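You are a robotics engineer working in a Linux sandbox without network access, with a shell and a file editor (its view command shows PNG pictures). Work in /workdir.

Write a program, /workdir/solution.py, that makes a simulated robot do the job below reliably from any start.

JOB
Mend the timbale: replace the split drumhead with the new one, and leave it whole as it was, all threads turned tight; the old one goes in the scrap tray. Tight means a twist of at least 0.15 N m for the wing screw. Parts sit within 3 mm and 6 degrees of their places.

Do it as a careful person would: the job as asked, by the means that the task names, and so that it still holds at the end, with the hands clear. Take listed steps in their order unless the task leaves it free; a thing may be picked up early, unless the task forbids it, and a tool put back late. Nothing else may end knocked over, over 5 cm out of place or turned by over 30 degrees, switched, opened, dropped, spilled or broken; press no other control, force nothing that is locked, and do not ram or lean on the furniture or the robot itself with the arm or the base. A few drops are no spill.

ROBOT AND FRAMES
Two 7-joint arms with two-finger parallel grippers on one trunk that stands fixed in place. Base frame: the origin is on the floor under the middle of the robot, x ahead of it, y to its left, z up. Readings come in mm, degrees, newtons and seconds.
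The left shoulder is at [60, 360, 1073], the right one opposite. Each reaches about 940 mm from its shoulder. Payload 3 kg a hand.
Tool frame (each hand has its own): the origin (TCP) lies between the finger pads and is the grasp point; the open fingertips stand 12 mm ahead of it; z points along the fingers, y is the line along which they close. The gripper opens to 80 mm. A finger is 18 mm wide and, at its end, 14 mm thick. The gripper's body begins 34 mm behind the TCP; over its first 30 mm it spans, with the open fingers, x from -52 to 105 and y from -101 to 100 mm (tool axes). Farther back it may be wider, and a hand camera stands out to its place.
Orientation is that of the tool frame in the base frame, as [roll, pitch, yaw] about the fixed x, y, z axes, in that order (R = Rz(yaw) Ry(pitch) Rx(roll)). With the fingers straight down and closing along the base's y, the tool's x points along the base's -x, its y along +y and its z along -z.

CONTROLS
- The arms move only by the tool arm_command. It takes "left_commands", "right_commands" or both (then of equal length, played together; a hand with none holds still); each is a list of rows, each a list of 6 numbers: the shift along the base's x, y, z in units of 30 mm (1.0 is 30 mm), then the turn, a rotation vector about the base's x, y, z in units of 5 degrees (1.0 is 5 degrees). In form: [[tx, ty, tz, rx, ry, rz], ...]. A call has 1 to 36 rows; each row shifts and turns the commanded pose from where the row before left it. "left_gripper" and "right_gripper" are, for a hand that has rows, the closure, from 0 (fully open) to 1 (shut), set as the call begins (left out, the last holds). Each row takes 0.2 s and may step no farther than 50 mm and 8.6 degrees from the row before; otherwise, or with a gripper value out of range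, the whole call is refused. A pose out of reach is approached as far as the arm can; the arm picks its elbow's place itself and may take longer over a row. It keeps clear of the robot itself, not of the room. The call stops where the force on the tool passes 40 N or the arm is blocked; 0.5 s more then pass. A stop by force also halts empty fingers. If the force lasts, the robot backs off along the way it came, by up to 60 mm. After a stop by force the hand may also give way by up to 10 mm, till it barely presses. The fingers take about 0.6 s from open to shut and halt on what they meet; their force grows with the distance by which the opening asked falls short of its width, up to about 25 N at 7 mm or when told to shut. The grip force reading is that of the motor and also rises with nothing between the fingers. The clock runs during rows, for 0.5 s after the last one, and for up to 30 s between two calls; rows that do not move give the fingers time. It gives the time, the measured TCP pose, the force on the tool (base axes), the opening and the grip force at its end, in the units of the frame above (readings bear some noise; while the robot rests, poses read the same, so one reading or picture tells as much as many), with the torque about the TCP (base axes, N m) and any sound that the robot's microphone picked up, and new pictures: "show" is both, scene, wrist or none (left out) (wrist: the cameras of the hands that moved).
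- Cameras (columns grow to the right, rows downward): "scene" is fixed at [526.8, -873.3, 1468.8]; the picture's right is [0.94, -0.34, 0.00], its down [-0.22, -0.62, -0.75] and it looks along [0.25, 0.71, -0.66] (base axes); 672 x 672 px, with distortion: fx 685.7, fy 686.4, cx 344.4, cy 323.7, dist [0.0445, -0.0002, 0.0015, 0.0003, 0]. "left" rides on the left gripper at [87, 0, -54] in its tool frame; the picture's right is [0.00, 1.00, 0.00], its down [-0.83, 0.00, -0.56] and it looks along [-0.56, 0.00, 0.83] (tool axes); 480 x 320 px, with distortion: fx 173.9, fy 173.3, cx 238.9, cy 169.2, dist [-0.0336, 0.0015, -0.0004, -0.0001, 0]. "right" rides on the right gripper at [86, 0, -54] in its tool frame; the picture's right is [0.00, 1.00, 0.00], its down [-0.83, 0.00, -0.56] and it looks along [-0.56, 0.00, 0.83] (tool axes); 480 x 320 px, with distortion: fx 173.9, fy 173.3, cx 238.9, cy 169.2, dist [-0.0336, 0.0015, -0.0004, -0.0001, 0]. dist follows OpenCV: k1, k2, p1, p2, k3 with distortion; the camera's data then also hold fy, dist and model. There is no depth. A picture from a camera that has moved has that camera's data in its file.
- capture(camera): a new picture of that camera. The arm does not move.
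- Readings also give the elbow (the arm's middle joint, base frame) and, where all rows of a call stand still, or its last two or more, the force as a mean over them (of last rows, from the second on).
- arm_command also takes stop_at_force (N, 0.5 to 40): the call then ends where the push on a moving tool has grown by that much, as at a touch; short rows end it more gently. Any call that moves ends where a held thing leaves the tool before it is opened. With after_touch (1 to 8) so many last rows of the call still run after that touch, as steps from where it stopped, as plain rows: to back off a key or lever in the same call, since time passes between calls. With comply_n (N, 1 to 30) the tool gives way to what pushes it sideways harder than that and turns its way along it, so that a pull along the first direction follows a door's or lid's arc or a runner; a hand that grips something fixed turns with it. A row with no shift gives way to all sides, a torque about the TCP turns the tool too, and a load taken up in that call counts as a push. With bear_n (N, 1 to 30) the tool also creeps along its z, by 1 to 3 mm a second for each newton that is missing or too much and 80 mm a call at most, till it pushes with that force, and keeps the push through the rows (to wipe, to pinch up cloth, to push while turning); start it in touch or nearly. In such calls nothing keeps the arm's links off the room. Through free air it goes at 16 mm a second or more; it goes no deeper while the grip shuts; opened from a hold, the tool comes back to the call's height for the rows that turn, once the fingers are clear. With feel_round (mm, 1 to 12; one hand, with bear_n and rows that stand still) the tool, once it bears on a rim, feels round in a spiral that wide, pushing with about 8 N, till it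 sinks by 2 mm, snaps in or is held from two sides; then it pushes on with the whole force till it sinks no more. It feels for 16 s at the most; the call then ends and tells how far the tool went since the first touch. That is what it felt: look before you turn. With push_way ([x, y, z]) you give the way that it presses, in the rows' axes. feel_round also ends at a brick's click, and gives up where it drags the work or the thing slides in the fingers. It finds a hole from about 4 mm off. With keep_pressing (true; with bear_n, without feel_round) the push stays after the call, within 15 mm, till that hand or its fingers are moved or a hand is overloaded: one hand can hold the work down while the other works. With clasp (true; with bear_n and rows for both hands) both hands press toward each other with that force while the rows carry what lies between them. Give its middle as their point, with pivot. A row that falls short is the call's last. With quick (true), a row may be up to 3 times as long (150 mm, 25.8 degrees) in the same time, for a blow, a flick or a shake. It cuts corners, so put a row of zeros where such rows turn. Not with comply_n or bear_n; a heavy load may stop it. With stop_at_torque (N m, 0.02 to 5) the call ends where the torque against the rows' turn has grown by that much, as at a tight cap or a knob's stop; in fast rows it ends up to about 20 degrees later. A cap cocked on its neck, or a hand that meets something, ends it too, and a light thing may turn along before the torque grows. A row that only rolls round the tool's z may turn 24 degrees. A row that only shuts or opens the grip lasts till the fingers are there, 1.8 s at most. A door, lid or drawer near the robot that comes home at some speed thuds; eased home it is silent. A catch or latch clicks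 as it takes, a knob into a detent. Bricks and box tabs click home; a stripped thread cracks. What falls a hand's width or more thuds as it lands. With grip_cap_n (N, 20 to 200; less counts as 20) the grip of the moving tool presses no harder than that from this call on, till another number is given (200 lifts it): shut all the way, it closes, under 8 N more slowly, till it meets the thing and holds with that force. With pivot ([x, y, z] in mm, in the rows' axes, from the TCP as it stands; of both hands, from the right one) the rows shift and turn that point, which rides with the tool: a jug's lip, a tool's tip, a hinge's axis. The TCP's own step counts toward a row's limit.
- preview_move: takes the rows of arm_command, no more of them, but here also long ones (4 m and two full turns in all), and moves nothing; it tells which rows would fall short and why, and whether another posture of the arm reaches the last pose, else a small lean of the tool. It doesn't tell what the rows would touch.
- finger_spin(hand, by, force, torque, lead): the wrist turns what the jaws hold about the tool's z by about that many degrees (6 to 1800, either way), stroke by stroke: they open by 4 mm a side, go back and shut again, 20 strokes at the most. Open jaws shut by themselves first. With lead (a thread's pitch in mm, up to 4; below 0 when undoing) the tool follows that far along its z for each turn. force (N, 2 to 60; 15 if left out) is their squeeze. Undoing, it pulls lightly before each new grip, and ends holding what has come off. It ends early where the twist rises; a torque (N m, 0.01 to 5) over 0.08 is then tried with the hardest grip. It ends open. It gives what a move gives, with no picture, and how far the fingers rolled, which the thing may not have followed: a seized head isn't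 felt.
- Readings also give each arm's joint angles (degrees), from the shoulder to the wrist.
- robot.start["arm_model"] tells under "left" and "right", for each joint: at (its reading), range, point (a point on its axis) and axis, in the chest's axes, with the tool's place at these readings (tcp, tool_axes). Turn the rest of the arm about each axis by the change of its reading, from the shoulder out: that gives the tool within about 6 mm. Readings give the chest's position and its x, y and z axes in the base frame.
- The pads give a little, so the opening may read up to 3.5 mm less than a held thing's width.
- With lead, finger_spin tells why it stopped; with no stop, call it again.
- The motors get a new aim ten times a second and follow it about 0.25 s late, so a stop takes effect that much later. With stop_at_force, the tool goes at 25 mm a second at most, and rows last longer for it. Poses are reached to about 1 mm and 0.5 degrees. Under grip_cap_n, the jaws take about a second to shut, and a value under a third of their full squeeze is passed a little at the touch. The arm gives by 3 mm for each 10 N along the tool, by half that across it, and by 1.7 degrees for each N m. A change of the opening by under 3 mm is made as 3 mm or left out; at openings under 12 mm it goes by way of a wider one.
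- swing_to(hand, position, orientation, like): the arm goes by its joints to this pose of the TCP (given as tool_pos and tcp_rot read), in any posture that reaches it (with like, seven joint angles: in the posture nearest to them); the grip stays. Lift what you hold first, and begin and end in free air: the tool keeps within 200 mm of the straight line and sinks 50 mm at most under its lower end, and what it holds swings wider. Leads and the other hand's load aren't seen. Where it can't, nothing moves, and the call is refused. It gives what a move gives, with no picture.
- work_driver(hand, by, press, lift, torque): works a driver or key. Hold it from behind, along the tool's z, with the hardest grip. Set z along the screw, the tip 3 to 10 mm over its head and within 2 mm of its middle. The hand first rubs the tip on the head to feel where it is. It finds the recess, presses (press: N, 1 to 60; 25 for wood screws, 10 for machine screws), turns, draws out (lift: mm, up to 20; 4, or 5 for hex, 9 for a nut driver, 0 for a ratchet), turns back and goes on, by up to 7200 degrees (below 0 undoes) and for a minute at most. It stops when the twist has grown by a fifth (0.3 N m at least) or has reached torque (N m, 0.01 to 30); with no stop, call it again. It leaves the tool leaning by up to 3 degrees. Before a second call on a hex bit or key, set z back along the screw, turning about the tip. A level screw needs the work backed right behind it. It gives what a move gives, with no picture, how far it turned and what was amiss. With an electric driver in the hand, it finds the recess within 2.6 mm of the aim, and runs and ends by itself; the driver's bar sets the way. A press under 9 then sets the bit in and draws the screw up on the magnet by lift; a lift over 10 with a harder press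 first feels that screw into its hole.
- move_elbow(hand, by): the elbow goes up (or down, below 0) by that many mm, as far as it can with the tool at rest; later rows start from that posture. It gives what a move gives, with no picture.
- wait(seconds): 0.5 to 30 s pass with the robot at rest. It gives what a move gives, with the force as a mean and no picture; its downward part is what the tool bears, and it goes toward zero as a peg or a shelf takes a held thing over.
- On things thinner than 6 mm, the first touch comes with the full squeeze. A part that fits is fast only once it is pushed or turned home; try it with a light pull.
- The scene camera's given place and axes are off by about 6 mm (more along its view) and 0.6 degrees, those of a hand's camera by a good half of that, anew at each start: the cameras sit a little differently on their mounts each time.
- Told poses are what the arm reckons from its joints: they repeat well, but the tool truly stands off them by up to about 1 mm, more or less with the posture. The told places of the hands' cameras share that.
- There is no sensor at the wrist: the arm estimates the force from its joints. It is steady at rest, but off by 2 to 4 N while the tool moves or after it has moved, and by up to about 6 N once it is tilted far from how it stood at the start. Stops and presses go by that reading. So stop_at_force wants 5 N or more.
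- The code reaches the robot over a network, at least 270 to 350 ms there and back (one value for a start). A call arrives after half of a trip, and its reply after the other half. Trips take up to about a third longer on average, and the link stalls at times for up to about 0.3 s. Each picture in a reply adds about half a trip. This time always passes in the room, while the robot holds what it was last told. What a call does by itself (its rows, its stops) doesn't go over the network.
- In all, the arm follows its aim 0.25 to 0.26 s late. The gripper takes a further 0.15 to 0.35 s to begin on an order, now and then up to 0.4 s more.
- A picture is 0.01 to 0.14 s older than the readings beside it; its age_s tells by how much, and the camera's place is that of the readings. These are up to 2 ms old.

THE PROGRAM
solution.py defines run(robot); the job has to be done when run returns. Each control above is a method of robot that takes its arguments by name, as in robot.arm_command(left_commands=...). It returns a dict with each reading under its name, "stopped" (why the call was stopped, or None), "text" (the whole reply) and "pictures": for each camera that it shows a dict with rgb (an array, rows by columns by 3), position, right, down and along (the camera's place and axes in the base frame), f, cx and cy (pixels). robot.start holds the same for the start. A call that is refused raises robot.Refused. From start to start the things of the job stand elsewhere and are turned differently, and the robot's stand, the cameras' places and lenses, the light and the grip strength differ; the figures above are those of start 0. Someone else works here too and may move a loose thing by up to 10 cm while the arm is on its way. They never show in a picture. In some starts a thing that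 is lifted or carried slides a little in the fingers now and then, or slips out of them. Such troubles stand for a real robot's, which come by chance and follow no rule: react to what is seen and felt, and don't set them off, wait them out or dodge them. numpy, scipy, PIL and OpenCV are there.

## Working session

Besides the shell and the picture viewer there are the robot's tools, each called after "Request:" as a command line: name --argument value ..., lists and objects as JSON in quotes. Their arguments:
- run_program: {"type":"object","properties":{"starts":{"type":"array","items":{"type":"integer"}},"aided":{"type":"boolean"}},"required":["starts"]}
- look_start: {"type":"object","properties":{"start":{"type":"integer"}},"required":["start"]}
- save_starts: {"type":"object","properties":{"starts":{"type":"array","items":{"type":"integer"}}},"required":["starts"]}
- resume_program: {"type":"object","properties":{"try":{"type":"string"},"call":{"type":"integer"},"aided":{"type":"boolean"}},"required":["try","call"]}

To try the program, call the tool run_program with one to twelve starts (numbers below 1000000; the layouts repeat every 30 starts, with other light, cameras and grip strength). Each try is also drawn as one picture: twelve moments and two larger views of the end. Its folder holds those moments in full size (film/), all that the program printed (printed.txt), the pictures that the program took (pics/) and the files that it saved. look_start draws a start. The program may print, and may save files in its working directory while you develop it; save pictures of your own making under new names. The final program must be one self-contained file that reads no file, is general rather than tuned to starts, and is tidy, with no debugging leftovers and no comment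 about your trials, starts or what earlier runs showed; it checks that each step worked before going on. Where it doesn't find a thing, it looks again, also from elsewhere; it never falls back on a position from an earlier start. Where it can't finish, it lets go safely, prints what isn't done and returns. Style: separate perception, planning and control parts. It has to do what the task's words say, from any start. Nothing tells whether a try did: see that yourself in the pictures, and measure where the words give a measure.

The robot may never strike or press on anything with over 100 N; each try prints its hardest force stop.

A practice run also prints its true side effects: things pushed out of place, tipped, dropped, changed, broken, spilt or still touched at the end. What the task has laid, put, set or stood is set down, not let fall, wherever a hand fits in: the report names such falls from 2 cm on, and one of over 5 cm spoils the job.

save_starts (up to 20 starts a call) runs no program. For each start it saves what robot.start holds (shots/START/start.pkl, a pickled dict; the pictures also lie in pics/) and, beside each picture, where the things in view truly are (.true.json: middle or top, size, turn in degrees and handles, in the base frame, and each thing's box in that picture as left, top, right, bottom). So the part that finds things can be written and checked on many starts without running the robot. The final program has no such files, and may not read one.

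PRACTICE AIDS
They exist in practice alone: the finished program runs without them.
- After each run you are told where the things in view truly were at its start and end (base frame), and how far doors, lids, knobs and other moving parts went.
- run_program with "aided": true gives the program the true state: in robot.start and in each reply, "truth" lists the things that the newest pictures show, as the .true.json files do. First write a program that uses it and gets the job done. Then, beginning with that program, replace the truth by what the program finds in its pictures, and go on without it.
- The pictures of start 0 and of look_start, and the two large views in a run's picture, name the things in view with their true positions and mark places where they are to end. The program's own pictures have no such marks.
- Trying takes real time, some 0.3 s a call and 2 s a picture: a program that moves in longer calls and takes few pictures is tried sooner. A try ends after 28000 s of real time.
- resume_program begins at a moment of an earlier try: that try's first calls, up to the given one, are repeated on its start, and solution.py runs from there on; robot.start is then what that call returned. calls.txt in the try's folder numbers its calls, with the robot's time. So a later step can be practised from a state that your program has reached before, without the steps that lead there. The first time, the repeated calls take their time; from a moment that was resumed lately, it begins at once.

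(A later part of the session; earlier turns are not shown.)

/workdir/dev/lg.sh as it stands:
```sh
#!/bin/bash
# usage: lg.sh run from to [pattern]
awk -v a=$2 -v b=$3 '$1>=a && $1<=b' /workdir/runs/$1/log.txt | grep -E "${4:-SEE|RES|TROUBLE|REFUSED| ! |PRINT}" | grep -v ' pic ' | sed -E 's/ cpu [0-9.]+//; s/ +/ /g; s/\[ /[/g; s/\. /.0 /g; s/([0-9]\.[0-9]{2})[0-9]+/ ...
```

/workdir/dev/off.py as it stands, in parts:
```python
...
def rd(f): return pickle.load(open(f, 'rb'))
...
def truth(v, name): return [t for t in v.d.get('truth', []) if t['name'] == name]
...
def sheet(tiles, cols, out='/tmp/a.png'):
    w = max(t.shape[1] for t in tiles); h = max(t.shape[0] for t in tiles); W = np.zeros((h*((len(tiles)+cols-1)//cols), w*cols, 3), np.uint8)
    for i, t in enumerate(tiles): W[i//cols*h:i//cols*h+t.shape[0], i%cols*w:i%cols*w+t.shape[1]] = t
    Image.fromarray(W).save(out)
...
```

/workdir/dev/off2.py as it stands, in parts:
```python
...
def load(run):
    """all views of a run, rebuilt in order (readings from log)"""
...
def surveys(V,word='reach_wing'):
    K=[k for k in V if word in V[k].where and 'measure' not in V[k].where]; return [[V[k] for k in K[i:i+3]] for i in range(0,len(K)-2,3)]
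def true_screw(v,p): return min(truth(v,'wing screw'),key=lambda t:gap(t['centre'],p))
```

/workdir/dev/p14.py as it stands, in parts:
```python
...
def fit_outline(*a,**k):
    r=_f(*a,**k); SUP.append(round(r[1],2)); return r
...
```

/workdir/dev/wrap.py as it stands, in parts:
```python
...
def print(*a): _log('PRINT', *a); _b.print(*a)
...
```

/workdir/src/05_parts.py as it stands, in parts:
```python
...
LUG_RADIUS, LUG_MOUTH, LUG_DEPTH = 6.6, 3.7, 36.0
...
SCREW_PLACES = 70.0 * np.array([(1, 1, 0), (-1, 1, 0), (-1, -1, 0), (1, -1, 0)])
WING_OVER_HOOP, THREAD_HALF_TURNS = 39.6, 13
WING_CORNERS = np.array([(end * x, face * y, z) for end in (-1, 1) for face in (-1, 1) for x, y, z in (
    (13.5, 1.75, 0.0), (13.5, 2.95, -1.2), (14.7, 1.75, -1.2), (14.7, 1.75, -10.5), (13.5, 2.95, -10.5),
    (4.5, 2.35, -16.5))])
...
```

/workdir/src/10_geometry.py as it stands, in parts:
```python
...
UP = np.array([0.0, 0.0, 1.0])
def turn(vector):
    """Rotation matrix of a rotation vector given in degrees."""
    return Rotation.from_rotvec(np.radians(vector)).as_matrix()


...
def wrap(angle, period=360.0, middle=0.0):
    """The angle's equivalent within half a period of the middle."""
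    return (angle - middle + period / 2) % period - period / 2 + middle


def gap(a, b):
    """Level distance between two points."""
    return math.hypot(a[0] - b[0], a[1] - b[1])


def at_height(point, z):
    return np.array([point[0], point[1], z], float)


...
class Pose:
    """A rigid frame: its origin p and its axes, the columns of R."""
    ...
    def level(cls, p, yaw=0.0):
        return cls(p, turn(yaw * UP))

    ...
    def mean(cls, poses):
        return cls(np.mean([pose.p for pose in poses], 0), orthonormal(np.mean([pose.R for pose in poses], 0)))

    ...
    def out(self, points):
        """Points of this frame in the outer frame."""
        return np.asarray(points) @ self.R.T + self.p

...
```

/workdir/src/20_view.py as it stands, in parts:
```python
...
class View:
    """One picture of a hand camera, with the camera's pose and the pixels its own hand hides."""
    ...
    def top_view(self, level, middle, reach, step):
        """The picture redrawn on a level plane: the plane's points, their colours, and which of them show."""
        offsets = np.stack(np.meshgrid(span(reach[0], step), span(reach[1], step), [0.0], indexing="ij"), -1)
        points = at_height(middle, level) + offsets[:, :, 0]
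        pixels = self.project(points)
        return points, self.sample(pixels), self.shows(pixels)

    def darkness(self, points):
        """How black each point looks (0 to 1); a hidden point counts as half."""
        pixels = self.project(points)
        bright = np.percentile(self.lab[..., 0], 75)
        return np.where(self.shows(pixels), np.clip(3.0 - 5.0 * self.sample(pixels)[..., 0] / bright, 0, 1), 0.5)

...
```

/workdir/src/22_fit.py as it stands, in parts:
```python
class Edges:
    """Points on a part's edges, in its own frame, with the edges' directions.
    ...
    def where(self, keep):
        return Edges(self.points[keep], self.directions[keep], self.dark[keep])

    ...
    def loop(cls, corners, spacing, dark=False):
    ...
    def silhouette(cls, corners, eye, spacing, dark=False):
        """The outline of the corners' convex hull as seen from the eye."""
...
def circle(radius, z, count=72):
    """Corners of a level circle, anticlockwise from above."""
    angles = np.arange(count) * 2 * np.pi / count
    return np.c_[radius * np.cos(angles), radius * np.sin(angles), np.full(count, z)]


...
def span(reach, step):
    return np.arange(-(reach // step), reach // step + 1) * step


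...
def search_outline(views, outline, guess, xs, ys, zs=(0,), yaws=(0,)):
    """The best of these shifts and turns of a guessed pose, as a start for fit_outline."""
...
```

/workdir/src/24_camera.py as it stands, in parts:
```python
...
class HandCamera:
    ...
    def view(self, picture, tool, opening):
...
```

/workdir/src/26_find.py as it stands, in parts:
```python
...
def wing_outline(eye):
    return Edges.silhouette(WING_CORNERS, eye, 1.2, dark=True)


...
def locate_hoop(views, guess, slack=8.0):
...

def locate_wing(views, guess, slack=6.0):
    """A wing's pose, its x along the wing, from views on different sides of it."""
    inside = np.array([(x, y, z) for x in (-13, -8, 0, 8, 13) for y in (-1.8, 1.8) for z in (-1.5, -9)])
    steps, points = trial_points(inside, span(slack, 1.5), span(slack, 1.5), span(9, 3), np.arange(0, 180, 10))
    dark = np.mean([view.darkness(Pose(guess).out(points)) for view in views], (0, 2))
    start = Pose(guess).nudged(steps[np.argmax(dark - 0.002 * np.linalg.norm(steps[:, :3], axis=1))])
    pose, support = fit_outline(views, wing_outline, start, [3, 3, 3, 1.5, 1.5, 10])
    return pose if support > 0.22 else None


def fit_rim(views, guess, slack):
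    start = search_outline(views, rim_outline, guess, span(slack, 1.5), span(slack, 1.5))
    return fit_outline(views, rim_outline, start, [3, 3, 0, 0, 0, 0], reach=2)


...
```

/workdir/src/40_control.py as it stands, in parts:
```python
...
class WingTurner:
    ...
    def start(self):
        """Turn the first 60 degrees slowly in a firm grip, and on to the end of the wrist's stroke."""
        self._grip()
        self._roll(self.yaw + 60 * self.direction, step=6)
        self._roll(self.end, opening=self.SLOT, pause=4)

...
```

View /tmp/a.png

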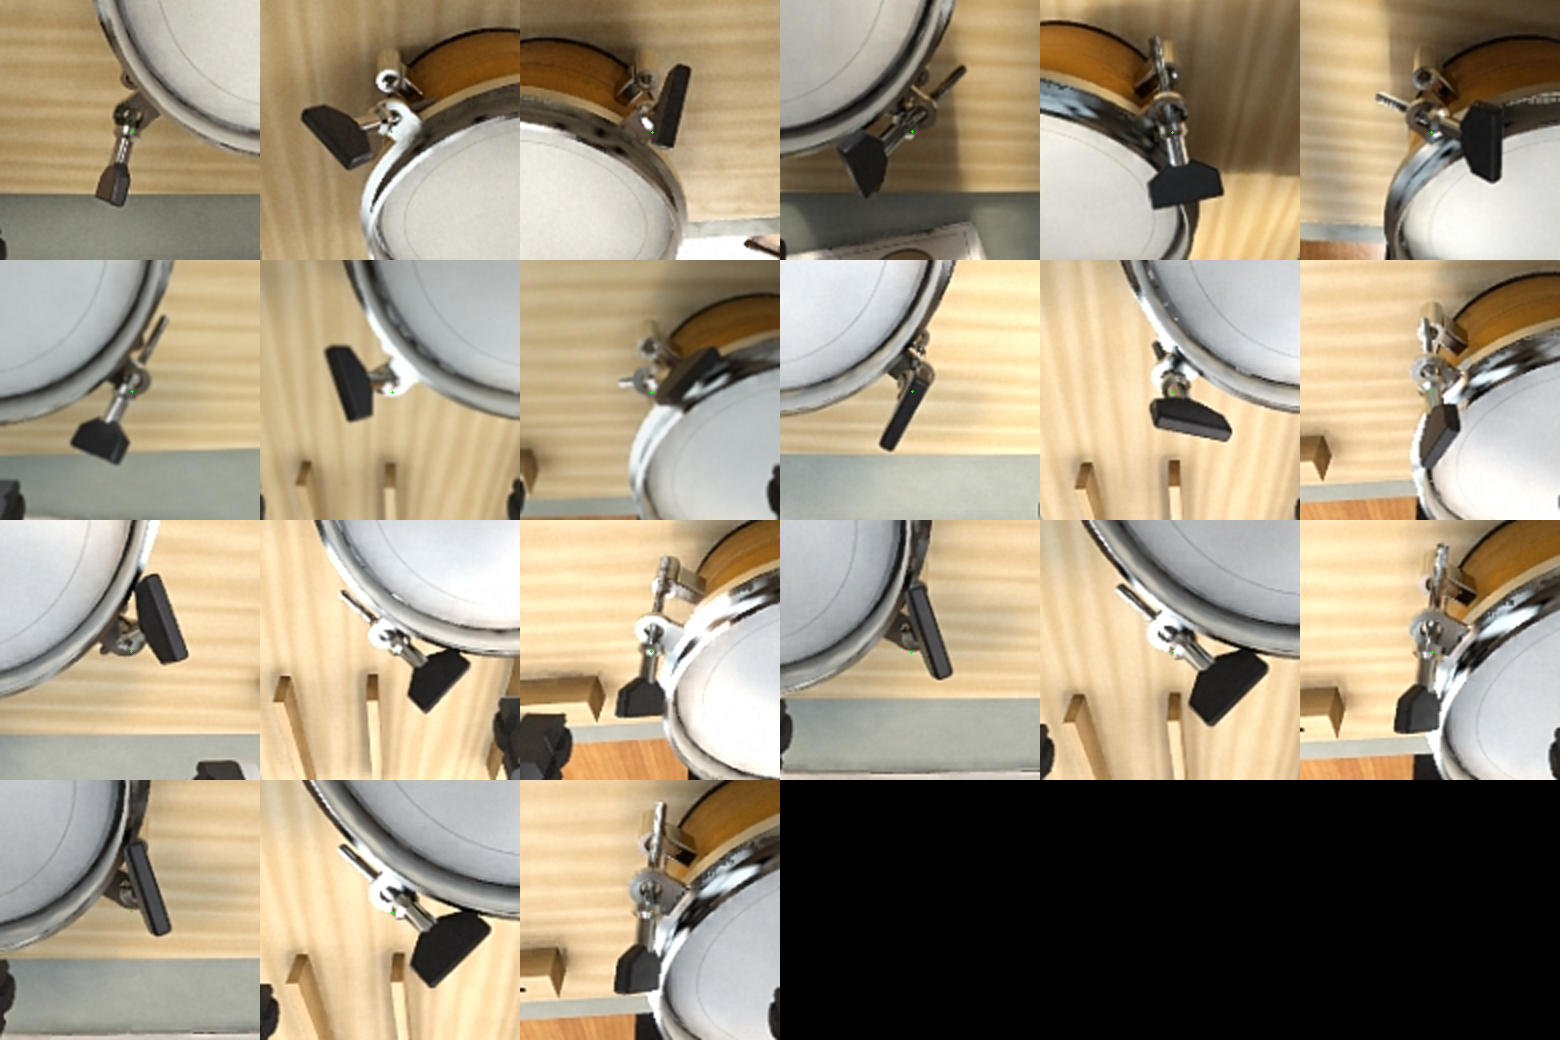

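```bash
cd /workdir && python3 - <<'E'
import pickle,glob,numpy as np
C=[];S=[]
for f in sorted(glob.glob('shots/*/start.pkl')):
    d=pickle.load(open(f,'rb')); C.append(d['chest position']); S.append(d['arm_model']['left']['joints'][1]['point'] if 'joints' in d['arm_model']['left'] else None)
print(len(C),np.min(C,0),np.max(C,0)); print(str(d['arm_model']['left'])[:900])
E
cat > /tmp/prep.py <<'E'
exec(open('/workdir/dev/off2.py').read())
S=[]
for run in ['019_start3','019_start21','019_start1','019_start0','019_start5','019_start9']:
    V=load(run); last=None
    for vs in surveys(V):
        t=true_screw(vs[0],vs[0].tool.p)
        H=[h for v in vs for h in truth(v,'drum hoop')]; Sh=[h for v in vs for h in truth(v,'timbale shell')]
        if t==last or not H or not Sh: continue
        last=t
        S.append(dict(run=run,call=vs[0].call,t=t,hoop=H[0],shell=Sh[0],views=[dict(cam=(v.camera.p,v.camera.R),tool=(v.tool.p,v.tool.R),o=v.opening,pic=dict(v.d['pictures'][v.h],rgb=v.rgb)) for v in vs]))
pickle.dump(S,open('/tmp/wings.pkl','wb')); print(len(S))
E
python3 /tmp/prep.py
```

```text
30 [-2.0000e-01 -2.0000e-01  1.0728e+03] [2.0000e-01 3.0000e-01 1.0732e+03]
{'at': [4.06, 1.56, 3.88, 117.1, -0.14, 61.37, 7.95], 'range': [[-164.0, 164.0], [-99.0, 99.0], [-164.0, 164.0], [6.0, 174.0], [-164.0, 164.0], [-33.0, 179.0], [-209.0, 119.0]], 'point': [[60.0, 360.0, 0.0], [60.0, 360.0, 0.0], [68.6, 359.4, 315.9], [150.2, 348.0, 313.6], [523.1, 295.8, 201.9], [523.1, 295.8, 201.9], [610.3, 283.6, 94.9]], 'axis': [[0.0, 0.0, -1.0], [0.0708, 0.9975, 0.0], [-0.0271, 0.0019, -0.9996], [0.1381, 0.9904, -0.0018], [-0.869, 0.1221, 0.4794], [0.1393, 0.9903, 0.0003], [0.0003, -0.0003, 1.0]], 'slides': [False, False, False, False, False, False, False], 'tcp': [610.2, 283.6, -5.1], 'tool_axes':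 [[-1.0, 0.001, 0.0003], [0.001, 1.0, 0.0003], [-0.0003, 0.0003, -1.0]]}
48
```

```bash
cd /workdir && python3 - <<'E'
import re
p='src/26_find.py'; s=open(p).read()
a=s.index('def locate_wing'); b=s.index('def fit_rim')
s=s[:a]+'''def locate_screw(views, ear):
    """A screw's pose from its black wing; it stands upright in its ear, or leans there by up to 50 degrees."""
    inside = np.array([(x, y, z) for x in (-12.5, -6, 0, 6, 12.5) for y in (-1.5, 1.5) for z in (-1.5, -9)])
    outside = np.array([(x, 0, z) for x in (-18, 18) for z in (-2, -9)] + [(x, 0, 4) for x in (-9, 0, 9)])
    leans = turn([(x, y, 0) for x in span(50, 3) for y in span(50, 3) if math.hypot(x, y) <= 50])
    axes = (leans[:, None] @ turn(np.outer(np.arange(0, 180, 15), UP))).reshape(-1, 3, 3)
    best = []
    for sunk in (0.0, THREAD_DEPTH):
        points = ear + np.einsum("kij,nj->kni", axes, np.vstack([inside, outside]) + (WING_TOP - sunk) * UP)
        dark = np.mean([view.darkness(points) for view in views], 0)
        score = dark[:, :len(inside)].mean(1) - 0.3 * dark[:, len(inside):].mean(1)
        best.append((score.max(), Pose(ear, axes[np.argmax(score)]) @ Pose(-sunk * UP)))
    guess = max(best, key=lambda entry: entry[0])[1]
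    pose, support = fit_outline(views, wing_outline, guess, [1.5, 1.5, 3, 4, 4, 10])
    return pose if support > 0.22 else None


def locate_lug(views, guess):
    """The mouth of one lug, from close by."""
    def outline(_):
        return Edges.loop(circle(LUG_RADIUS, 0, 24), 1.0) + Edges.loop(circle(LUG_MOUTH, 0, 24), 1.0)
    return fit_outline(views, outline, Pose(guess), [1, 1, 0.5, 0, 0, 0], reach=1.5)


'''+s[b:]
s=s.replace("return Edges.silhouette(WING_CORNERS, eye, 1.2, dark=True)","return Edges.silhouette(WING_CORNERS + WING_TOP * UP, eye, 1.2, dark=True)")
open(p,'w').write(s)
p='src/05_parts.py'; s=open(p).read()
s=s.replace("WING_OVER_HOOP, THREAD_HALF_TURNS = 39.6, 13","WING_OVER_HOOP, THREAD_HALF_TURNS = 39.6, 13\nWING_TOP, THREAD_DEPTH = 37.5, 5.0")
open(p,'w').write(s)
E
cat > /tmp/a.py <<'E'
exec(open('/workdir/dev/off2.py').read())
S=rd('/tmp/wings.pkl'); T=[]
for s in S:
    vs=[View(x['pic'],Pose(*x['cam']),Pose(*x['tool']),x['o']) for x in s['views']]
    for v,x in zip(vs,s['views']): v.rgb=x['pic']['rgb']
    t=s['t']; H=Pose.level(np.array(s['hoop']['centre'])-[0,0,11],s['hoop']['yaw']); Sh=Pose.level(s['shell']['centre'],s['shell']['yaw'])
    ear=min(H.out(SCREW_PLACES+7.5*UP),key=lambda p:gap(p,t['centre'])); lug=at_height(min(Sh.out(SCREW_PLACES),key=lambda p:gap(p,t['centre'])),803)
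    if gap(ear,vs[0].tool.p)>10: continue
    t0=time.time(); P=locate_screw(vs,ear+[.7,-.7,0]); t1=time.time()-t0
    L,sup=locate_lug(vs,lug+[-.7,.7,0])
    if P is None: print(s['run'],s['call'],'NONE',t['tilt']); continue
    w=P.out([0,0,31])
    print(s['run'][9:],s['call'],'tilt',t['tilt'],round(P.tilt,1),'dyaw %.0f'%wrap(P.yaw-t['yaw'],180),'c',(P.p-t['centre']).round(1),'wing-lug',(w-lug)[:2].round(1),'lugerr',(L.p-lug).round(1),'%.2f'%sup)
print(t1)
E
python3 /tmp/a.py | sed 's/  */ /g'
```

```text
3 29 tilt 0 1.3 dyaw 1 c [0.1 0.2 0.8] wing-lug [-0.5 0.6] lugerr [-0.9 0.6 0.1] 0.27
3 74 tilt 0 3.6 dyaw -1 c [-1. -0.7 -0.8] wing-lug [0.7 0.2] lugerr [-0.4 1.5 0.3] 0.48
3 119 tilt 0 2.9 dyaw -2 c [-0. -0.5 0.2] wing-lug [-1. 0.7] lugerr [-1.3 0.9 0.1] 0.38
3 164 tilt 0 0.9 dyaw 0 c [-0.6 -0.3 0.1] wing-lug [-0.1 -0.3] lugerr [0.4 1.6 0. ] 0.51
3 357 tilt 0 3.0 dyaw -1 c [ 0.9 -0.2 -0.1] wing-lug [-1.1 1.1] lugerr [-1.5 0.7 0.1] 0.29
3 392 tilt 0 4.0 dyaw -4 c [ 0.6 -0.9 -1.5] wing-lug [0.3 1.3] lugerr [-0.2 0.9 0.5] 0.51
3 427 tilt 0 7.5 dyaw 7 c [ 2.7 -0.5 -4.2] wing-lug [-1. -2.9] lugerr [-0.3 0.6 0.3] 0.36
3 478 tilt 44 44.7 dyaw 1 c [-0.2 -0. -0.3] wing-lug [21.2 -9. ] lugerr [-0.6 1.1 0.4] 0.52
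3 554 tilt 0 2.3 dyaw -2 c [ 0.3 -0.8 -0.6] wing-lug [-0.2 0.7] lugerr [-0.5 0.9 0.1] 0.30
3 575 tilt 0 3.0 dyaw -0 c [ 1. -0.5 -0.4] wing-lug [-1.2 1. ] lugerr [-1.2 0.7 0.2] 0.31
3 696 tilt 0 5.3 dyaw -1 c [ 0.5 -2.6 -0.4] wing-lug [-1.4 1.2] lugerr [-0.7 0.9 0. ] 0.31
21 22 tilt 0 0.5 dyaw 1 c [-0. 0.1 -0.6] wing-lug [-0.1 0.3] lugerr [-0.5 0.2 0.2] 0.45
21 67 tilt 0 2.8 dyaw -1 c [-1.3 0.9 -0.8] wing-lug [1.2 0.1] lugerr [0.9 1.1 0.3] 0.46
21 112 tilt 0 2.9 dyaw 1 c [-0.8 -1. -1.5] wing-lug [0.4 0. ] lugerr [-0.1 -0.1 0.5] 0.55
21 157 tilt 0 0.7 dyaw -2 c [ 0.4 -0.1 -0.1] wing-lug [0.4 0.3] lugerr [0.8 1.1 0.2] 0.45
21 375 tilt 42 40.4 dyaw 1 c [-0.9 0.7 -1.8] wing-lug [ 5.8 -18.3] lugerr [-1.1 1.7 0.2] 0.47
1 22 tilt 0 1.2 dyaw 0 c [ 0.5 -0.9 0.9] wing-lug [-0.1 -0.9] lugerr [-0.6 -0.1 0.1] 0.38
1 65 tilt 0 1.0 dyaw 1 c [-0.1 -0.3 -0.3] wing-lug [ 0.5 -0.2] lugerr [-0. 0.7 0.1] 0.47
1 108 tilt 0 1.7 dyaw 1 c [ 0.9 -0.5 -0.2] wing-lug [-0.7 -1.2] lugerr [-0.9 0.9 -0. ] 0.44
1 151 tilt 0 0.3 dyaw -0 c [ 0.2 -0.4 0.2] wing-lug [-0.1 -0.6] lugerr [-0.1 0.6 -0.1] 0.39
1 325 tilt 42 42.2 dyaw -0 c [0.8 0.2 0.4] wing-lug [ 16.7 -15.8] lugerr [-0.2 0.1 -0. ] 0.39
0 22 tilt 0 0.2 dyaw -0 c [ 0.5 0.4 -0.8] wing-lug [0.5 0.5] lugerr [0.3 0.7 0.1] 0.54
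0 65 tilt 0 0.9 dyaw -0 c [ 0.3 -0.2 -1.7] wing-lug [0.4 1.3] lugerr [0.1 1.3 0.2] 0.60
0 108 tilt 0 1.1 dyaw -0 c [-0.1 -0.6 -1.3] wing-lug [1.1 1. ] lugerr [-1.4 0.3 -0. ] 0.43
0 151 tilt 0 0.4 dyaw 0 c [ 0.1 0.9 -0.5] wing-lug [ 0.3 -0.1] lugerr [ 0.5 -0. 0.5] 0.53
0 346 tilt 14 13.8 dyaw 1 c [ 0.2 0.6 -0.9] wing-lug [-7.7 -3.1] lugerr [0. 0.2 0.2] 0.55
0 425 tilt 44 44.9 dyaw -0 c [ 1.3 -0.3 -1.1] wing-lug [-22.2 8.2] lugerr [-0.1 0.9 0.2] 0.43
0 475 tilt 44 45.0 dyaw -0 c [ 0.5 -0.3 -1. ] wing-lug [-21. 8.2] lugerr [0.2 0.9 0.4] 0.46
5 22 tilt 0 0.6 dyaw 0 c [0.5 0.1 0.8] wing-lug [0.3 0.4] lugerr [-0.2 -0.3 0.1] 0.45
5 67 tilt 0 2.5 dyaw -0 c [-0.6 -0.4 -1.4] wing-lug [0.3 0.6] lugerr [-0. 1.2 0.4] 0.50
5 112 tilt 0 1.7 dyaw -1 c [ 0.2 -0.3 -0.2] wing-lug [0.5 0.6] lugerr [0.2 0.2 0.3] 0.55
5 157 tilt 0 1.4 dyaw -1 c [-0.2 -0.6 -0.7] wing-lug [-0.3 1.2] lugerr [0.2 2.1 0.3] 0.47
5 350 tilt 0 0.6 dyaw 0 c [0.2 1.1 0.3] wing-lug [0.9 1.2] lugerr [0.4 0.4 0.3] 0.47
5 385 tilt 7 10.2 dyaw -2 c [ 0.5 -1. -0.3] wing-lug [-1.5 6.1] lugerr [0.2 1.6 0.3] 0.54
5 420 tilt 42 41.3 dyaw -1 c [ 0.2 0.7 -0.5] wing-lug [ -3.7 -18.4] lugerr [0.2 1.1 0.4] 0.56
5 495 tilt 0 1.3 dyaw -0 c [ 0.8 0.4 -0.3] wing-lug [-0. 1.5] lugerr [-0. 0.7 0.3] 0.46
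5 575 tilt 42 42.5 dyaw 0 c [-0.7 1. 0.2] wing-lug [-10.7 17.8] lugerr [0.2 0.7 0.3] 0.52
9 22 tilt 0 2.7 dyaw 0 c [ 0.8 -0.2 -0.2] wing-lug [-0.6 -0.3] lugerr [-0.2 -0.1 0.1] 0.27
9 65 tilt 0 1.8 dyaw -0 c [-0.2 -0.4 -0.5] wing-lug [-0.9 0.3] lugerr [-0.2 -0. 0.2] 0.33
9 108 tilt 0 3.2 dyaw -1 c [ 0.4 -0.7 -0.5] wing-lug [-1.8 -0.5] lugerr [-1.3 -0.9 0.3] 0.43
9 153 tilt 0 0.7 dyaw -1 c [ 0.2 -0.3 -0.4] wing-lug [0.2 0.1] lugerr [0.7 1.1 0.1] 0.45
0.4408602714538574
```

```bash
cd /workdir && for r in 3 21 0; do grep -E "is_free" runs/019_start$r/log.txt | head -28 | sed -E 's/ +/ /g; s/.*is_free>([a-z_]+)[^ ]* (.) \[[^,]*,[^,]*, ([0-9.]+)\].* o ([0-9.]+) F (\[.*\]) Tz.*/\1 \2 z\3 o\4 \5/' | paste - - - - | cut -c1-220; done
```

```text
_grip l z870.9 o6.5 [2.0, -1.7, 0.3]	advance l z875.6 o6.5 [1.2, -1.5, -0.6]	let_go l z875.3 o6.5 [1.4, -1.6, -0.7]	let_go l z875.4 o36.5 [1.3, -1.8, -0.5]
_grip r z871.4 o6.5 [1.6, -0.2, 0.3]	advance r z874.2 o6.5 [2.1, -0.4, 0.1]	let_go r z874.2 o6.5 [2.0, -0.4, 0.1]	let_go r z875.1 o36.5 [1.7, -0.1, -0.3]
_grip l z870.9 o6.5 [0.7, -1.0, 0.8]	advance l z875.1 o6.5 [1.8, -2.2, -0.3]	let_go l z874.9 o6.5 [2.0, -2.1, -0.3]	let_go l z875.2 o36.5 [2.7, -1.6, 0.3]
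_grip r z870.7 o6.5 [0.7, -2.8, -0.8]	advance r z875.8 o6.5 [1.8, -1.5, -0.8]	let_go r z875.4 o6.5 [1.8, -1.5, -0.8]	let_go r z875.5 o36.5 [1.8, -1.5, -0.6]
_grip l z870.7 o5.3 [0.7, -1.6, -1.7]	advance l z870.8 o5.3 [-0.7, -2.1, -9.2]	let_go l z871.3 o5.3 [-1.3, -3.1, -10.6]	let_go l z870.9 o36.1 [0.6, -1.5, -1.8]
_grip r z870.7 o5.3 [-1.4, -3.1, 1.7]	advance r z871.9 o5.3 [1.5, -1.4, -6.2]	let_go r z872.0 o5.3 [2.0, -1.1, -6.7]	let_go r z872.1 o36.5 [1.4, -0.8, 0.4]
_grip l z869.5 o6.5 [-0.9, -1.2, -0.8]	advance l z872.0 o6.1 [1.3, -3.7, -9.4]	let_go l z872.3 o6.1 [2.2, -4.5, -9.7]	let_go l z871.6 o36.1 [0.2, -1.9, -1.7]
_grip l z871.0 o6.4 [1.0, 0.9, -0.1]	advance l z874.8 o6.4 [1.6, 0.0, -4.2]	let_go l z874.8 o6.4 [1.1, 0.7, -2.8]	let_go l z874.8 o36.3 [1.1, 0.7, -2.6]
_grip r z871.6 o6.3 [-1.1, 1.3, 0.5]	advance r z874.7 o6.3 [-0.6, 0.9, 0.5]	let_go r z874.6 o6.3 [-0.8, 0.9, 0.4]	let_go r z874.6 o36.3 [-0.7, 1.1, 0.6]
_grip l z871.1 o6.4 [0.1, 0.2, 2.0]	advance l z874.7 o6.4 [-0.9, 0.8, -0.6]	let_go l z874.5 o6.3 [-0.9, 0.8, -0.7]	let_go l z874.5 o36.3 [-1.0, 0.8, -0.6]
_grip r z872.1 o6.4 [-1.0, 1.2, 1.0]	advance r z874.6 o6.3 [-1.5, 1.9, 0.6]	let_go r z874.3 o6.3 [-1.5, 1.5, -0.3]	let_go r z874.3 o36.3 [-1.6, 1.6, -0.1]
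_grip r z870.4 o6.4 [0.1, 1.9, 0.9]	advance r z874.5 o6.4 [0.4, 1.0, -0.2]	let_go r z874.6 o6.4 [0.6, 1.0, -0.2]	let_go r z874.7 o35.6 [0.6, 0.9, 0.0]
_grip r z870.4 o6.4 [-0.9, 1.2, -0.1]	advance r z874.7 o6.4 [-1.4, 0.9, -1.0]	let_go r z874.7 o6.4 [-1.2, 0.9, -1.0]	let_go r z874.7 o35.6 [-1.1, 0.8, -0.8]
_grip r z870.5 o6.4 [1.4, -0.7, 0.2]	advance r z874.0 o6.4 [0.8, -0.9, -1.2]	let_go r z873.9 o6.4 [0.7, -0.8, -1.2]	let_go r z874.0 o35.6 [0.7, -0.3, -0.9]
_grip r z871.4 o6.4 [-0.6, -0.5, 1.5]	advance r z873.9 o6.4 [-0.1, -0.3, 1.2]	let_go r z873.8 o6.4 [0.0, -0.2, 1.2]	let_go r z873.8 o35.6 [0.0, -0.2, 1.2]
_grip r z869.8 o0.0 [0.6, -0.6, 0.9]	 372 956.8 TROUBLE the fingers do not hold a wing screw start_screws>start_screw>is_free>_grip>_trouble		
```

```bash
cd /workdir && W=200 dev/lg.sh 019_start5 236 280 'scrap_old|SEE|TROUBLE' | sed -E 's/ q \[.*//; s/scrap_old_head>//' | cut -c1-165 | head -60; grep -h -o -E "scrap tray[^;]*;" runs/019_start5/printed.txt | head; head -c 600 runs/019_start5/calls.txt
```

```text
 236 643.1 SEE locate_head [708.0 20.1 829.5] yaw 0.3 tilt 0.2 err [-2.0 0.1 -0.1] dyaw 0.0 | true [710.0 20.0 829.6] tilt 0
 237 645.8 .0 pick_head>advance r [705.7,-57.2,867.3] [104.7,0.1,178.2] o 79.5 F [1.9,-0.2,-5.1] Tz 0.5
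 238 647.1 .0 pick_head>advance r [705.7,-57.5,871.8] [105.3,-0.3,178.2] o 79.5 F [1.2,-0.7,-5.0] Tz 0.27
 239 648.4 .0 pick_head>advance r [704.8,-57.1,879.4] [104.8,0.1,177.7] o 79.8 F [1.5,0.4,-5.3] Tz 0.35
 241 650.7 .0 pick_head>jaws r [704.7,-56.9,879.4] [104.6,0.0,177.8] o 9.9 F [1.1,0.6,-4.5] Tz 0.31
 241 650.7 TROUBLE the fingers do not hold a drumhead by its ring pick_head>_trouble
 248 666.1 .0 measure>go_home>swing r [449.9,-419.8,1050.1] [179.8,0.0,-179.8] o 79.8 F [-0.3,0.8,1.0] Tz -0.03
 249 669.0 .0 measure>survey>move r [819.9,-306.4,961.7] [-179.7,0.0,179.6] o 79.8 F [0.1,1.3,0.8] Tz -0.02
 250 669.0 SEE locate_tray [820.4 -306.0 771.4] yaw -0.1 tilt 0.0 err [0.4 -1.0 0.4] dyaw -0.1 | true [820.0 -305.0 771.] tilt 0
 251 672.3 .0 measure>survey>move r [708.5,21.3,953.8] [180.0,0.1,179.9] o 79.8 F [0.5,2.1,0.0] Tz -0.04
 252 672.3 SEE locate_head [708.4 26.8 835.4] yaw 0.3 tilt 3.7 err [-1.6 0.8 0.8] dyaw 0.0 | true [710.0 26.0 834.6] tilt 4
 253 674.5 .0 swing>rise>move r [708.0,21.6,1020.7] [179.9,0.0,-180.0] o 79.8 F [0.3,2.4,-0.2] Tz 0.03
 254 677.3 .0 pick_head>swing r [704.4,-92.0,1020.4] [105.1,0.1,178.2] o 79.8 F [2.6,0.4,-4.1] Tz 0.4
 255 679.3 .0 pick_head>advance r [704.3,-92.8,917.9] [105.1,0.2,177.9] o 79.8 F [3.3,1.0,-4.5] Tz 0.56
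 256 681.1 .0 pick_head>advance r [705.3,-71.9,877.6] [104.7,-0.4,178.0] o 79.8 F [1.6,1.7,-3.9] Tz 0.42
 257 681.1 SEE locate_head [708.3 25.9 834.7] yaw 0.2 tilt 4.0 err [-1.7 -0.1 0.1] dyaw 0.0 | true [710.0 26.0 834.6] tilt 4
 258 683.9 .0 pick_head>advance r [705.9,-55.5,877.5] [105.5,0.0,177.9] o 80.1 F [0.1,-5.2,-3.1] Tz 0.5
 259 685.2 .0 pick_head>advance r [705.5,-51.6,881.9] [105.2,0.2,177.9] o 80.1 F [0.8,-5.3,-4.4] Tz 0.37
 260 686.7 .0 pick_head>advance r [706.1,-49.3,890.4] [104.6,0.0,177.9] o 80.1 F [2.6,-1.8,-5.1] Tz 0.38
 262 688.9 .0 pick_head>jaws r [705.6,-47.7,891.0] [104.5,-0.2,177.9] o 5.7 F [1.0,1.3,-6.0] Tz 0.32
 263 691.0 .0 pick_head>carry>advance r [705.6,-42.9,921.5] [104.5,-0.2,177.9] o 5.7 F [1.9,0.2,-6.3] Tz 0.32
 264 692.5 .0 pick_head>carry>advance r [705.7,-43.3,953.9] [105.0,-0.1,178.4] o 5.7 F [0.7,-0.4,-4.6] Tz 0.22
 265 696.8 .0 bring_head>carry>advance r [768.2,-358.1,954.6] [119.9,0.1,134.6] o 5.7 F [2.1,2.5,-3.3] Tz 0.09
 266 699.1 .0 bring_head>carry>advance r [768.3,-358.0,863.6] [120.0,0.2,135.2] o 5.7 F [2.1,1.1,-4.0] Tz 0.24
 267 701.0 .0 lay_head_in_tray>bring_head>advance r [768.4,-358.8,844.4] [120.1,-0.1,134.7] o 5.7 F [2.3,1.5,-3.5] Tz 0.17
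 268 702.5 .0 lay_head_in_tray>jaws r [768.1,-358.1,843.2] [120.1,-0.1,134.8] o 24.9 F [2.1,1.6,-4.6] Tz 0.28
 269 703.5 .0 lay_head_in_tray>move r [769.1,-358.2,841.9] [120.1,-0.1,134.8] o 24.9 F [2.1,1.2,-4.3] Tz 0.19
 270 705.2 .0 lay_head_in_tray>jaws r [769.0,-358.2,842.3] [120.1,-0.1,134.7] o 49.8 F [2.2,1.1,-3.9] Tz 0.21
 271 706.3 .0 lay_head_in_tray>move r [770.6,-354.8,842.0] [119.7,0.3,135.3] o 49.8 F [0.6,0.1,-2.1] Tz 0.22
 272 707.8 .0 lay_head_in_tray>jaws r [770.5,-354.9,842.2] [119.7,0.2,135.2] o 79.8 F [0.7,0.3,-2.0] Tz 0.23
 273 708.9 .0 lay_head_in_tray>move r [774.7,-352.3,841.4] [120.1,-0.1,134.7] o 79.8 F [1.9,0.6,-3.6] Tz 0.13
 274 710.0 .0 lay_head_in_tray>jaws r [774.6,-352.1,841.5] [120.1,-0.1,134.7] o 79.8 F [2.5,0.2,-3.5] Tz 0.2
 275 712.3 .0 lay_head_in_tray>move r [773.4,-352.4,814.1] [126.1,0.1,135.0] o 79.8 F [3.2,-1.4,-2.7] Tz 0.51
 276 714.1 .0 lay_head_in_tray>move r [762.4,-364.8,826.7] [125.8,0.0,134.9] o 79.8 F [1.8,1.8,-5.4] Tz 0.11
 277 716.4 .0 swing>rise>move r [761.7,-365.1,1019.9] [126.0,0.0,134.9] o 79.8 F [0.6,1.6,-3.6] Tz -0.06
 278 719.1 .0 measure>go_home>swing r [449.7,-420.2,1050.4] [179.9,0.2,179.8] o 79.8 F [0.0,2.3,-1.3] Tz 0.03
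 279 722.2 .0 measure>survey>move r [820.7,-305.5,878.5] [-179.7,-0.5,-179.9] o 79.8 F [2.1,2.3,-0.4] Tz 0.03
 280 722.2 SEE locate_head [825.3 -302.0 754.0 ] yaw 0.0 tilt 0.2 err [-0.7 1.0 1.4] dyaw 0.0 | true [826.0 -303.0 752.6] tilt 0
1 2.3 s swing_to
2 5.0 s arm_command
3 5.5 s capture
4 7.8 s swing_to
5 9.7 s arm_command
6 10.1 s capture
7 21.6 s swing_to
8 24.4 s arm_command
9 24.8 s capture
10 29.4 s arm_command
11 29.8 s capture
12 33.4 s arm_command
13 33.8 s capture
14 36.4 s arm_command
15 40.4 s swing_to
16 43.1 s arm_command
17 43.5 s capture
18 45.6 s arm_command
19 46.0 s capture
20 50.3 s swing_to
21 53.1 s arm_command
22 53.5 s capture
23 57.6 s arm_command
24 58.0 s capture
25 61.4 s arm_command
26 61.8 s capture
27 65.3 s arm_command
28 67.7 s arm_command
29 69.2 s arm_command
30 72.3 s arm_command
31 74.6 s
```

```bash
cd /workdir && python3 - <<'E'
import pickle,glob
for run in ['019_start5','019_start3','019_start0','019_start21']:
    last=None; out=[]
    for f in sorted(glob.glob(f'runs/{run}/v*.pkl')):
        d=pickle.load(open(f,'rb')); T=[t for t in d.get('truth',[]) if t['name']=='scrap tray']
        if T and (T[0]['centre'],T[0]['yaw'])!=last: last=(T[0]['centre'],T[0]['yaw']); out.append(f"{f[-8:-4]} {d.get('where','').split('>')[0]} {last}")
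    print(run,*out,sep=' | ')
E
grep -E 'seat_new' runs/019_start3/log.txt | grep -v ' pic ' | sed -E 's/ +/ /g; s/seat_new_head>//; s/ F .* q/ q/; s/, /,/g' | cut -c1-150 | sed -n 5,22p
```

```text
 294 743.2 . measure>survey>move l [709.1,-27.1,943.7] [-179.8,0.2,5.0] o 79.8 q [ 5 54 42 67 -35 72 -129] 
 296 749.2 . measure>survey>move l [823.9,284.7,903.8] [-179.9,-0.1,-179.8] o 79.8 q [-1 52 11 64 -9 64 10] 
 298 751.6 . pick_head>swing>rise>move l [823.5,285.7,1020.3] [180.0,0.0,-180.0] o 79.8 q [ 0 47 11 56 -8 78 9] 
 299 753.9 . pick_head>swing l [815.1,398.5,1019.9] [-122.0,-0.1,-175.5] o 79.8 q [-24 52 16 59 45 85 -19] 
 300 756.3 . pick_head>advance l [813.7,399.6,854.8] [-121.8,0.2,-175.4] o 79.8 q [-24 66 15 58 44 77 -29] 
 301 757.9 . pick_head>advance l [816.1,378.5,814.5] [-121.8,0.1,-175.4] o 79.8 q [-22 70 16 56 44 74 -30] 
 303 760.6 . pick_head>advance l [818.3,356.9,812.5] [-122.9,-0.1,-175.4] o 79.8 q [-20 69 16 58 44 72 -30] 
 304 761.8 . pick_head>advance l [818.2,356.1,817.4] [-122.9,-0.1,-175.4] o 80.2 q [-20 68 16 58 44 72 -29] 
 305 764.0 . pick_head>advance l [816.7,368.8,834.4] [-108.4,-0.1,-175.2] o 80.2 q [-25 75 21 51 49 81 -31] 
 307 766.4 . pick_head>jaws l [816.5,368.5,834.2] [-108.5,-0.1,-175.3] o 6.1 q [-25 75 21 51 49 81 -31] 
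 308 768.5 . pick_head>carry>advance l [817.0,364.2,864.3] [-108.5,-0.1,-175.3] o 6.1 q [-26 70 22 55 50 81 -30] 
 309 770.7 . pick_head>carry>advance l [817.0,363.4,954.7] [-104.6,0.1,-175.4] o 6.1 q [-29 62 24 60 52 84 -27] 
 310 774.9 . seat_head>bring_head>carry>advance l [738.6,56.6,954.2] [-104.0,0.2,159.9] o 6.1 q [ -9 60 30 66 49 81 -28] 
 311 776.9 . seat_head>bring_head>carry>advance l [738.9,57.0,888.7] [-104.1,-0.2,159.4] o 6.1 q [ -7 68 28 61 48 81 -30] 
 312 778.8 . seat_head>bring_head>advance l [738.4,56.3,870.1] [-104.1,-0.2,159.8] o 6.1 q [ -7 70 28 60 48 81 -32] 
 313 780.5 . seat_head>advance l [741.4,63.6,870.5] [-103.8,0.2,159.4] o 6.1 q [ -7 70 28 58 47 82 -32] 
 314 782.1 . seat_head>jaws l [741.1,63.7,870.4] [-103.8,0.2,159.5] o 79.8 q [ -7 70 28 58 47 82 -32] 
 315 783.7 . seat_head>move l [747.0,78.5,868.8] [-104.3,0.2,159.6] o 79.8 q [ -7 71 28 56 46 83 -31] Traceback (most recent call last):
  File "<stdin>", line 6, in <module>
KeyError: 'centre'
```

```bash
cd /workdir && python3 - <<'E'
import pickle,glob
for run in ['019_start5','019_start3','019_start0','019_start21']:
    last=None; out=[]
    for f in sorted(glob.glob(f'runs/{run}/v*.pkl')):
        d=pickle.load(open(f,'rb')); T=[t for t in d.get('truth',[]) if t['name']=='scrap tray' and 'centre' in t]
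        if T and (T[0]['centre'],T[0]['yaw'])!=last: last=(T[0]['centre'],T[0]['yaw']); out.append(f"{f[-8:-4]} {d.get('where','').split('>')[0]} {last}")
    print(run,*out[:6],sep=' | ')
E
```

```text
019_start5 | v000  ([820.0, -305.0, 760.0], -90.0) | v035 scrap_old_head ([821.0, -304.0, 760.0], -90.0) | v103 start_screws ([803.0, -277.0, 760.0], -89.0)
019_start3 | v000  ([820.0, -355.0, 760.0], -90.0) | v037 scrap_old_head ([821.0, -354.0, 760.0], -90.0) | v114 start_screws ([820.0, -354.0, 760.0], -90.0) | v123 start_screws ([817.0, -355.0, 760.0], -90.0)
019_start0 | v003 find_things ([820.0, -455.0, 760.0], -90.0) | v035 scrap_old_head ([821.0, -454.0, 760.0], -90.0)
019_start21 | v000  ([820.0, -355.0, 760.0], -90.0) | v035 scrap_old_head ([823.0, -352.0, 760.0], -90.0)
```

```bash
cd /workdir && cat > /tmp/a.py <<'E'
exec(open('/workdir/dev/off2.py').read())
V=load('019_start3'); K=[k for k in V if 'refit_hoop' in V[k].where]
T=[]
for k in (K[3],K[5]):
    v=V[k]; pts,lab,shown=v.top_view(779,np.array([760,290,779.]),(200,130),0.6)
    rgb=(cv2.cvtColor(lab,cv2.COLOR_Lab2RGB)*255*shown[...,None]).astype(np.uint8).copy()
    for P,c in ((circle(84,779)+[825,290,0],(255,0,0)),(np.array([(825+x,290+y,0) for x in range(-80,81,20) for y in range(-80,81,20)]),(0,0,255))):
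        for p in P: cv2.circle(rgb,(int((p[1]-pts[0,0,1])/0.6),int((p[0]-pts[0,0,0])/0.6)),1,c,-1)
    T.append(rgb)
sheet(T,2)
E
python3 /tmp/a.py
```

```text
(no output)
```

View /tmp/a.png

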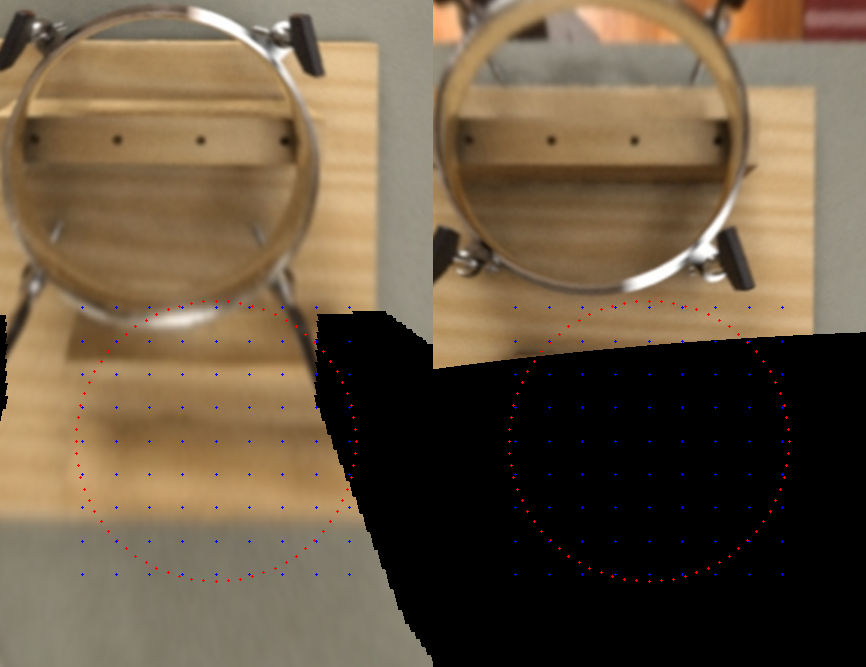

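```bash
cd /workdir && cat > /tmp/a.py <<'E'
exec(open('/workdir/dev/off2.py').read())
V=load('019_start0'); S=[s for s in surveys(V) if s[0].call>340][0]
T=[]
for v in (S[1],S[2]):
    pts,lab,shown=v.top_view(779,np.array([825,190,779.]),(110,110),0.5)
    rgb=(cv2.cvtColor(lab,cv2.COLOR_Lab2RGB)*255*shown[...,None]).astype(np.uint8).copy()
    for P,c in ((circle(84,779)+[825,190,0],(255,0,0)),(np.array([(825+x,190+y,0) for x in range(-80,81,20) for y in range(-80,81,20)]),(0,0,255))):
        for p in P: cv2.circle(rgb,(int((p[1]-pts[0,0,1])/0.5),int((p[0]-pts[0,0,0])/0.5)),1,c,-1)
    T.append(rgb)
sheet(T,2)
E
python3 /tmp/a.py
```

```text
(no output)
```

View /tmp/a.png

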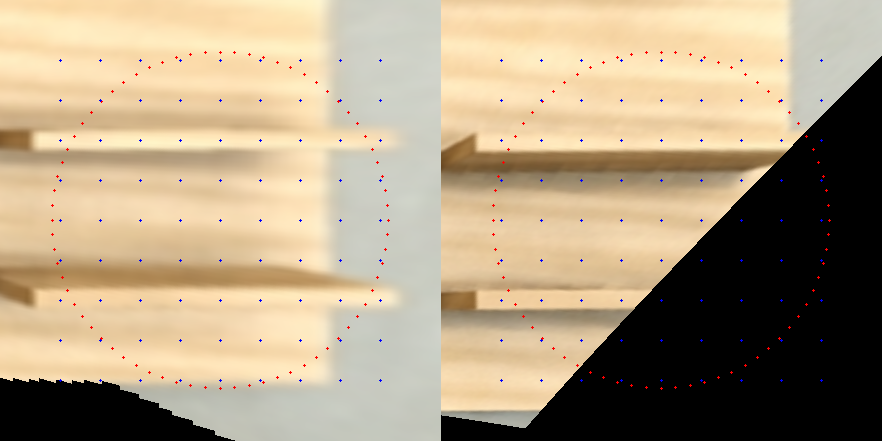

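```bash
cd /workdir && cat > /tmp/prep2.py <<'E'
exec(open('/workdir/dev/off2.py').read())
S=[]
for run in ['019_start3','019_start21','019_start1','019_start0','019_start5','019_start9']:
    V=load(run); K=[k for k in V if V[k].where.endswith('measure>survey>look')]; i=0; last=None
    while i<len(K)-2:
        vs=[V[k] for k in K[i:i+3]]
        if K[i+2]-K[i]==2 and gap(vs[0].tool.p,vs[2].tool.p)<25 and abs(wrap(vs[0].tool.yaw-vs[2].tool.yaw))>160:
            H=[h for v in vs for h in truth(v,'drum hoop')]; Sh=[h for v in vs for h in truth(v,'timbale shell')]
            if Sh and gap(Sh[0]['centre'],vs[0].tool.p)<30:
                W=[(t['tilt'],) for t in truth(vs[0],'wing screw')]
                key=(Sh[0]['centre'],H[:1] and H[0]['centre'],W,vs[0].h,vs[0].where)
                if key!=last: S.append(dict(run=run,call=vs[0].call,where=vs[0].where,hoop=H[0] if H else None,shell=Sh[0],W=W,views=[dict(cam=(v.camera.p,v.camera.R),tool=(v.tool.p,v.tool.R),o=v.opening,pic=dict(v.d['pictures'][v.h],rgb=v.rgb)) for v in vs]))
                last=key
            i+=3
        else: i+=1
pickle.dump(S,open('/tmp/drums.pkl','wb')); print(len(S))
E
python3 /tmp/prep2.py
cat > /tmp/a.py <<'E'
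exec(open('/workdir/dev/off2.py').read())
S=rd('/tmp/drums.pkl'); T=[]
for s in S:
    vs=[View(x['pic'],Pose(*x['cam']),Pose(*x['tool']),x['o']) for x in s['views']]
    Sh=Pose.level(at_height(s['shell']['centre'],839),wrap(s['shell']['yaw'],90)); on=s['hoop'] and gap(s['hoop']['centre'],Sh.p)<10
    g=Pose.level(Sh.p+[1.5,-1.5,0],Sh.yaw+1)
    start=search_outline(vs,lug_outline,g,span(4,1),span(4,1),[0],span(3,.5)); P,sup=fit_outline(vs,lug_outline,start,[2,2,0,0,0,2],reach=1.5)
    msg=''
    if on:
        Ht=Pose.level(np.array(s['hoop']['centre'])-[0,0,11],s['hoop']['yaw']); H=locate_hoop(vs,Pose.level(Ht.p+[2,2,1],0))
        msg='hoop None' if H is None else f"hoop {(H.p-Ht.p).round(1)} {wrap(H.yaw-Ht.yaw,90):.1f} t{H.tilt:.1f}"
    print(s['run'][9:],s['call'],s['where'][:6],(P.p-Sh.p)[:2].round(1),'%.1f'%wrap(P.yaw-Sh.yaw,90),'%.2f'%sup,msg,max(s['W'],default=''))
E
python3 /tmp/a.py | sed 's/  */ /g'
```

```text
38
3 9 find_t [0.7 0.9] -0.1 0.63 hoop [0.5 0.9 0.2] -0.0 t0.5 (0,)
3 211 park_h [-0.3 1.7] -0.4 0.52 hoop [-0.3 1. 0.4] -0.4 t0.1 (0,)
3 291 seat_n [-1.2 0.5] 0.2 0.53 (0,)
3 328 refit_ [-0.8 0.6] 0.1 0.53 (0,)
3 351 refit_ [-0.6 0.5] 0.2 0.48 hoop [-0.7 0.9 0.3] -0.3 t0.4 (43,)
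3 435 start_ [0.4 1.2] 0.5 0.67 hoop [-0.5 0.8 -0.1] -0.0 t1.3 (44,)
3 484 start_ [0. 1.] 0.3 0.64 hoop [ 0.4 0.5 -0.2] -0.2 t1.2 (44,)
3 615 start_ [1.5 1.2] -2.1 0.44 hoop [-0.3 0.3 1.1] -0.4 t0.6 (44,)
3 671 start_ [-1.2 1.1] -0.1 0.59 hoop [-0.1 0.6 0.3] 0.1 t1.8 (42,)
21 9 find_t [0.8 0.9] 0.1 0.60 hoop [0.7 0.6 0.3] -0.0 t0.2 (0,)
21 204 park_h [-0.2 0.8] 0.6 0.67 hoop [-0.1 1. -1. ] 0.1 t0.7 (0,)
21 284 seat_n [-0.5 -0.1] 1.0 0.72 (4,)
21 346 refit_ [-0.3 -0.1] 1.0 0.72 (4,)
21 369 refit_ [0.1 0.6] 1.1 0.53 hoop [ 0.1 0.6 -0.9] 0.7 t0.5 (42,)
21 383 start_ [1. 1.5] 0.6 0.46 hoop [ 0.8 1.2 -0.3] 0.0 t0.4 (42,)
1 9 find_t [-0.1 -0.1] 0.3 0.58 hoop [-0.1 -0.4 0.5] 0.2 t0.1 (0,)
1 198 park_h [0.4 0.4] 0.4 0.54 hoop [-0.6 1.2 -0.8] 0.8 t0.9 (41,)
1 257 seat_n [0.9 0.4] 0.7 0.65 (41,)
1 288 seat_n [0.9 0.4] 0.6 0.63 (42,)
1 294 refit_ [0.6 0.7] 0.7 0.64 (42,)
1 317 refit_ [0.8 0.6] -0.3 0.55 hoop [ 0.1 0.4 -1.1] 0.1 t0.5 (42,)
1 331 start_ [0.2 0.2] -0.1 0.58 hoop [ 0.1 -0.6 0.3] 0.0 t0.2 (42,)
0 9 find_t [0.2 0.3] 0.4 0.65 hoop [ 0.3 0.4 -0.2] 0.1 t0.1 (0,)
0 198 park_h [0. 0.1] 0.4 0.62 hoop [ 0.2 0.6 -1. ] 0.2 t0.4 (0,)
0 278 seat_n [0.6 0.5] -0.0 0.67 (5,)
0 315 refit_ [0.6 0.5] 0.0 0.69 (5,)
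0 338 refit_ [ 0.2 -0.4] -0.1 0.59 hoop [ 1.3 0.7 -0.8] -0.1 t0.4 (14,)
0 384 start_ [0.7 0.5] 0.8 0.59 hoop [ 0.2 0.6 -0.6] 0.2 t0.3 (44,)
5 9 find_t [0.5 0.6] 0.2 0.64 hoop [0.1 0.6 0.4] 0.1 t0.3 (0,)
5 204 park_h [0.1 1.5] 0.3 0.67 hoop [-0.1 1.5 0.4] 0.3 t0.2 (0,)
5 284 seat_n [0.1 1.8] 0.1 0.68 (8,)
5 321 refit_ [0.1 1.7] 0.0 0.68 (8,)
5 344 refit_ [0.8 1.5] -0.1 0.69 hoop [0.4 1.2 0.2] 0.1 t0.0 (12,)
5 426 start_ [0.5 1.7] 0.1 0.58 hoop [0.9 1.3 0.4] 0.7 t0.2 (42,)
5 569 start_ [0.6 1.9] -0.1 0.64 hoop [0.2 1.6 0.8] -0.1 t0.7 (42,)
9 9 find_t [-1.3 0.5] -0.7 0.46 hoop [-0.6 0.2 -0.2] -0.2 t0.1 (0,)
9 200 park_h [-1.8 0.7] -0.3 0.46 hoop [-0.8 0.7 -0.1] -0.4 t0.3 (10,)
9 280 seat_n [-0.9 0.1] -0.7 0.55 (0,)
```

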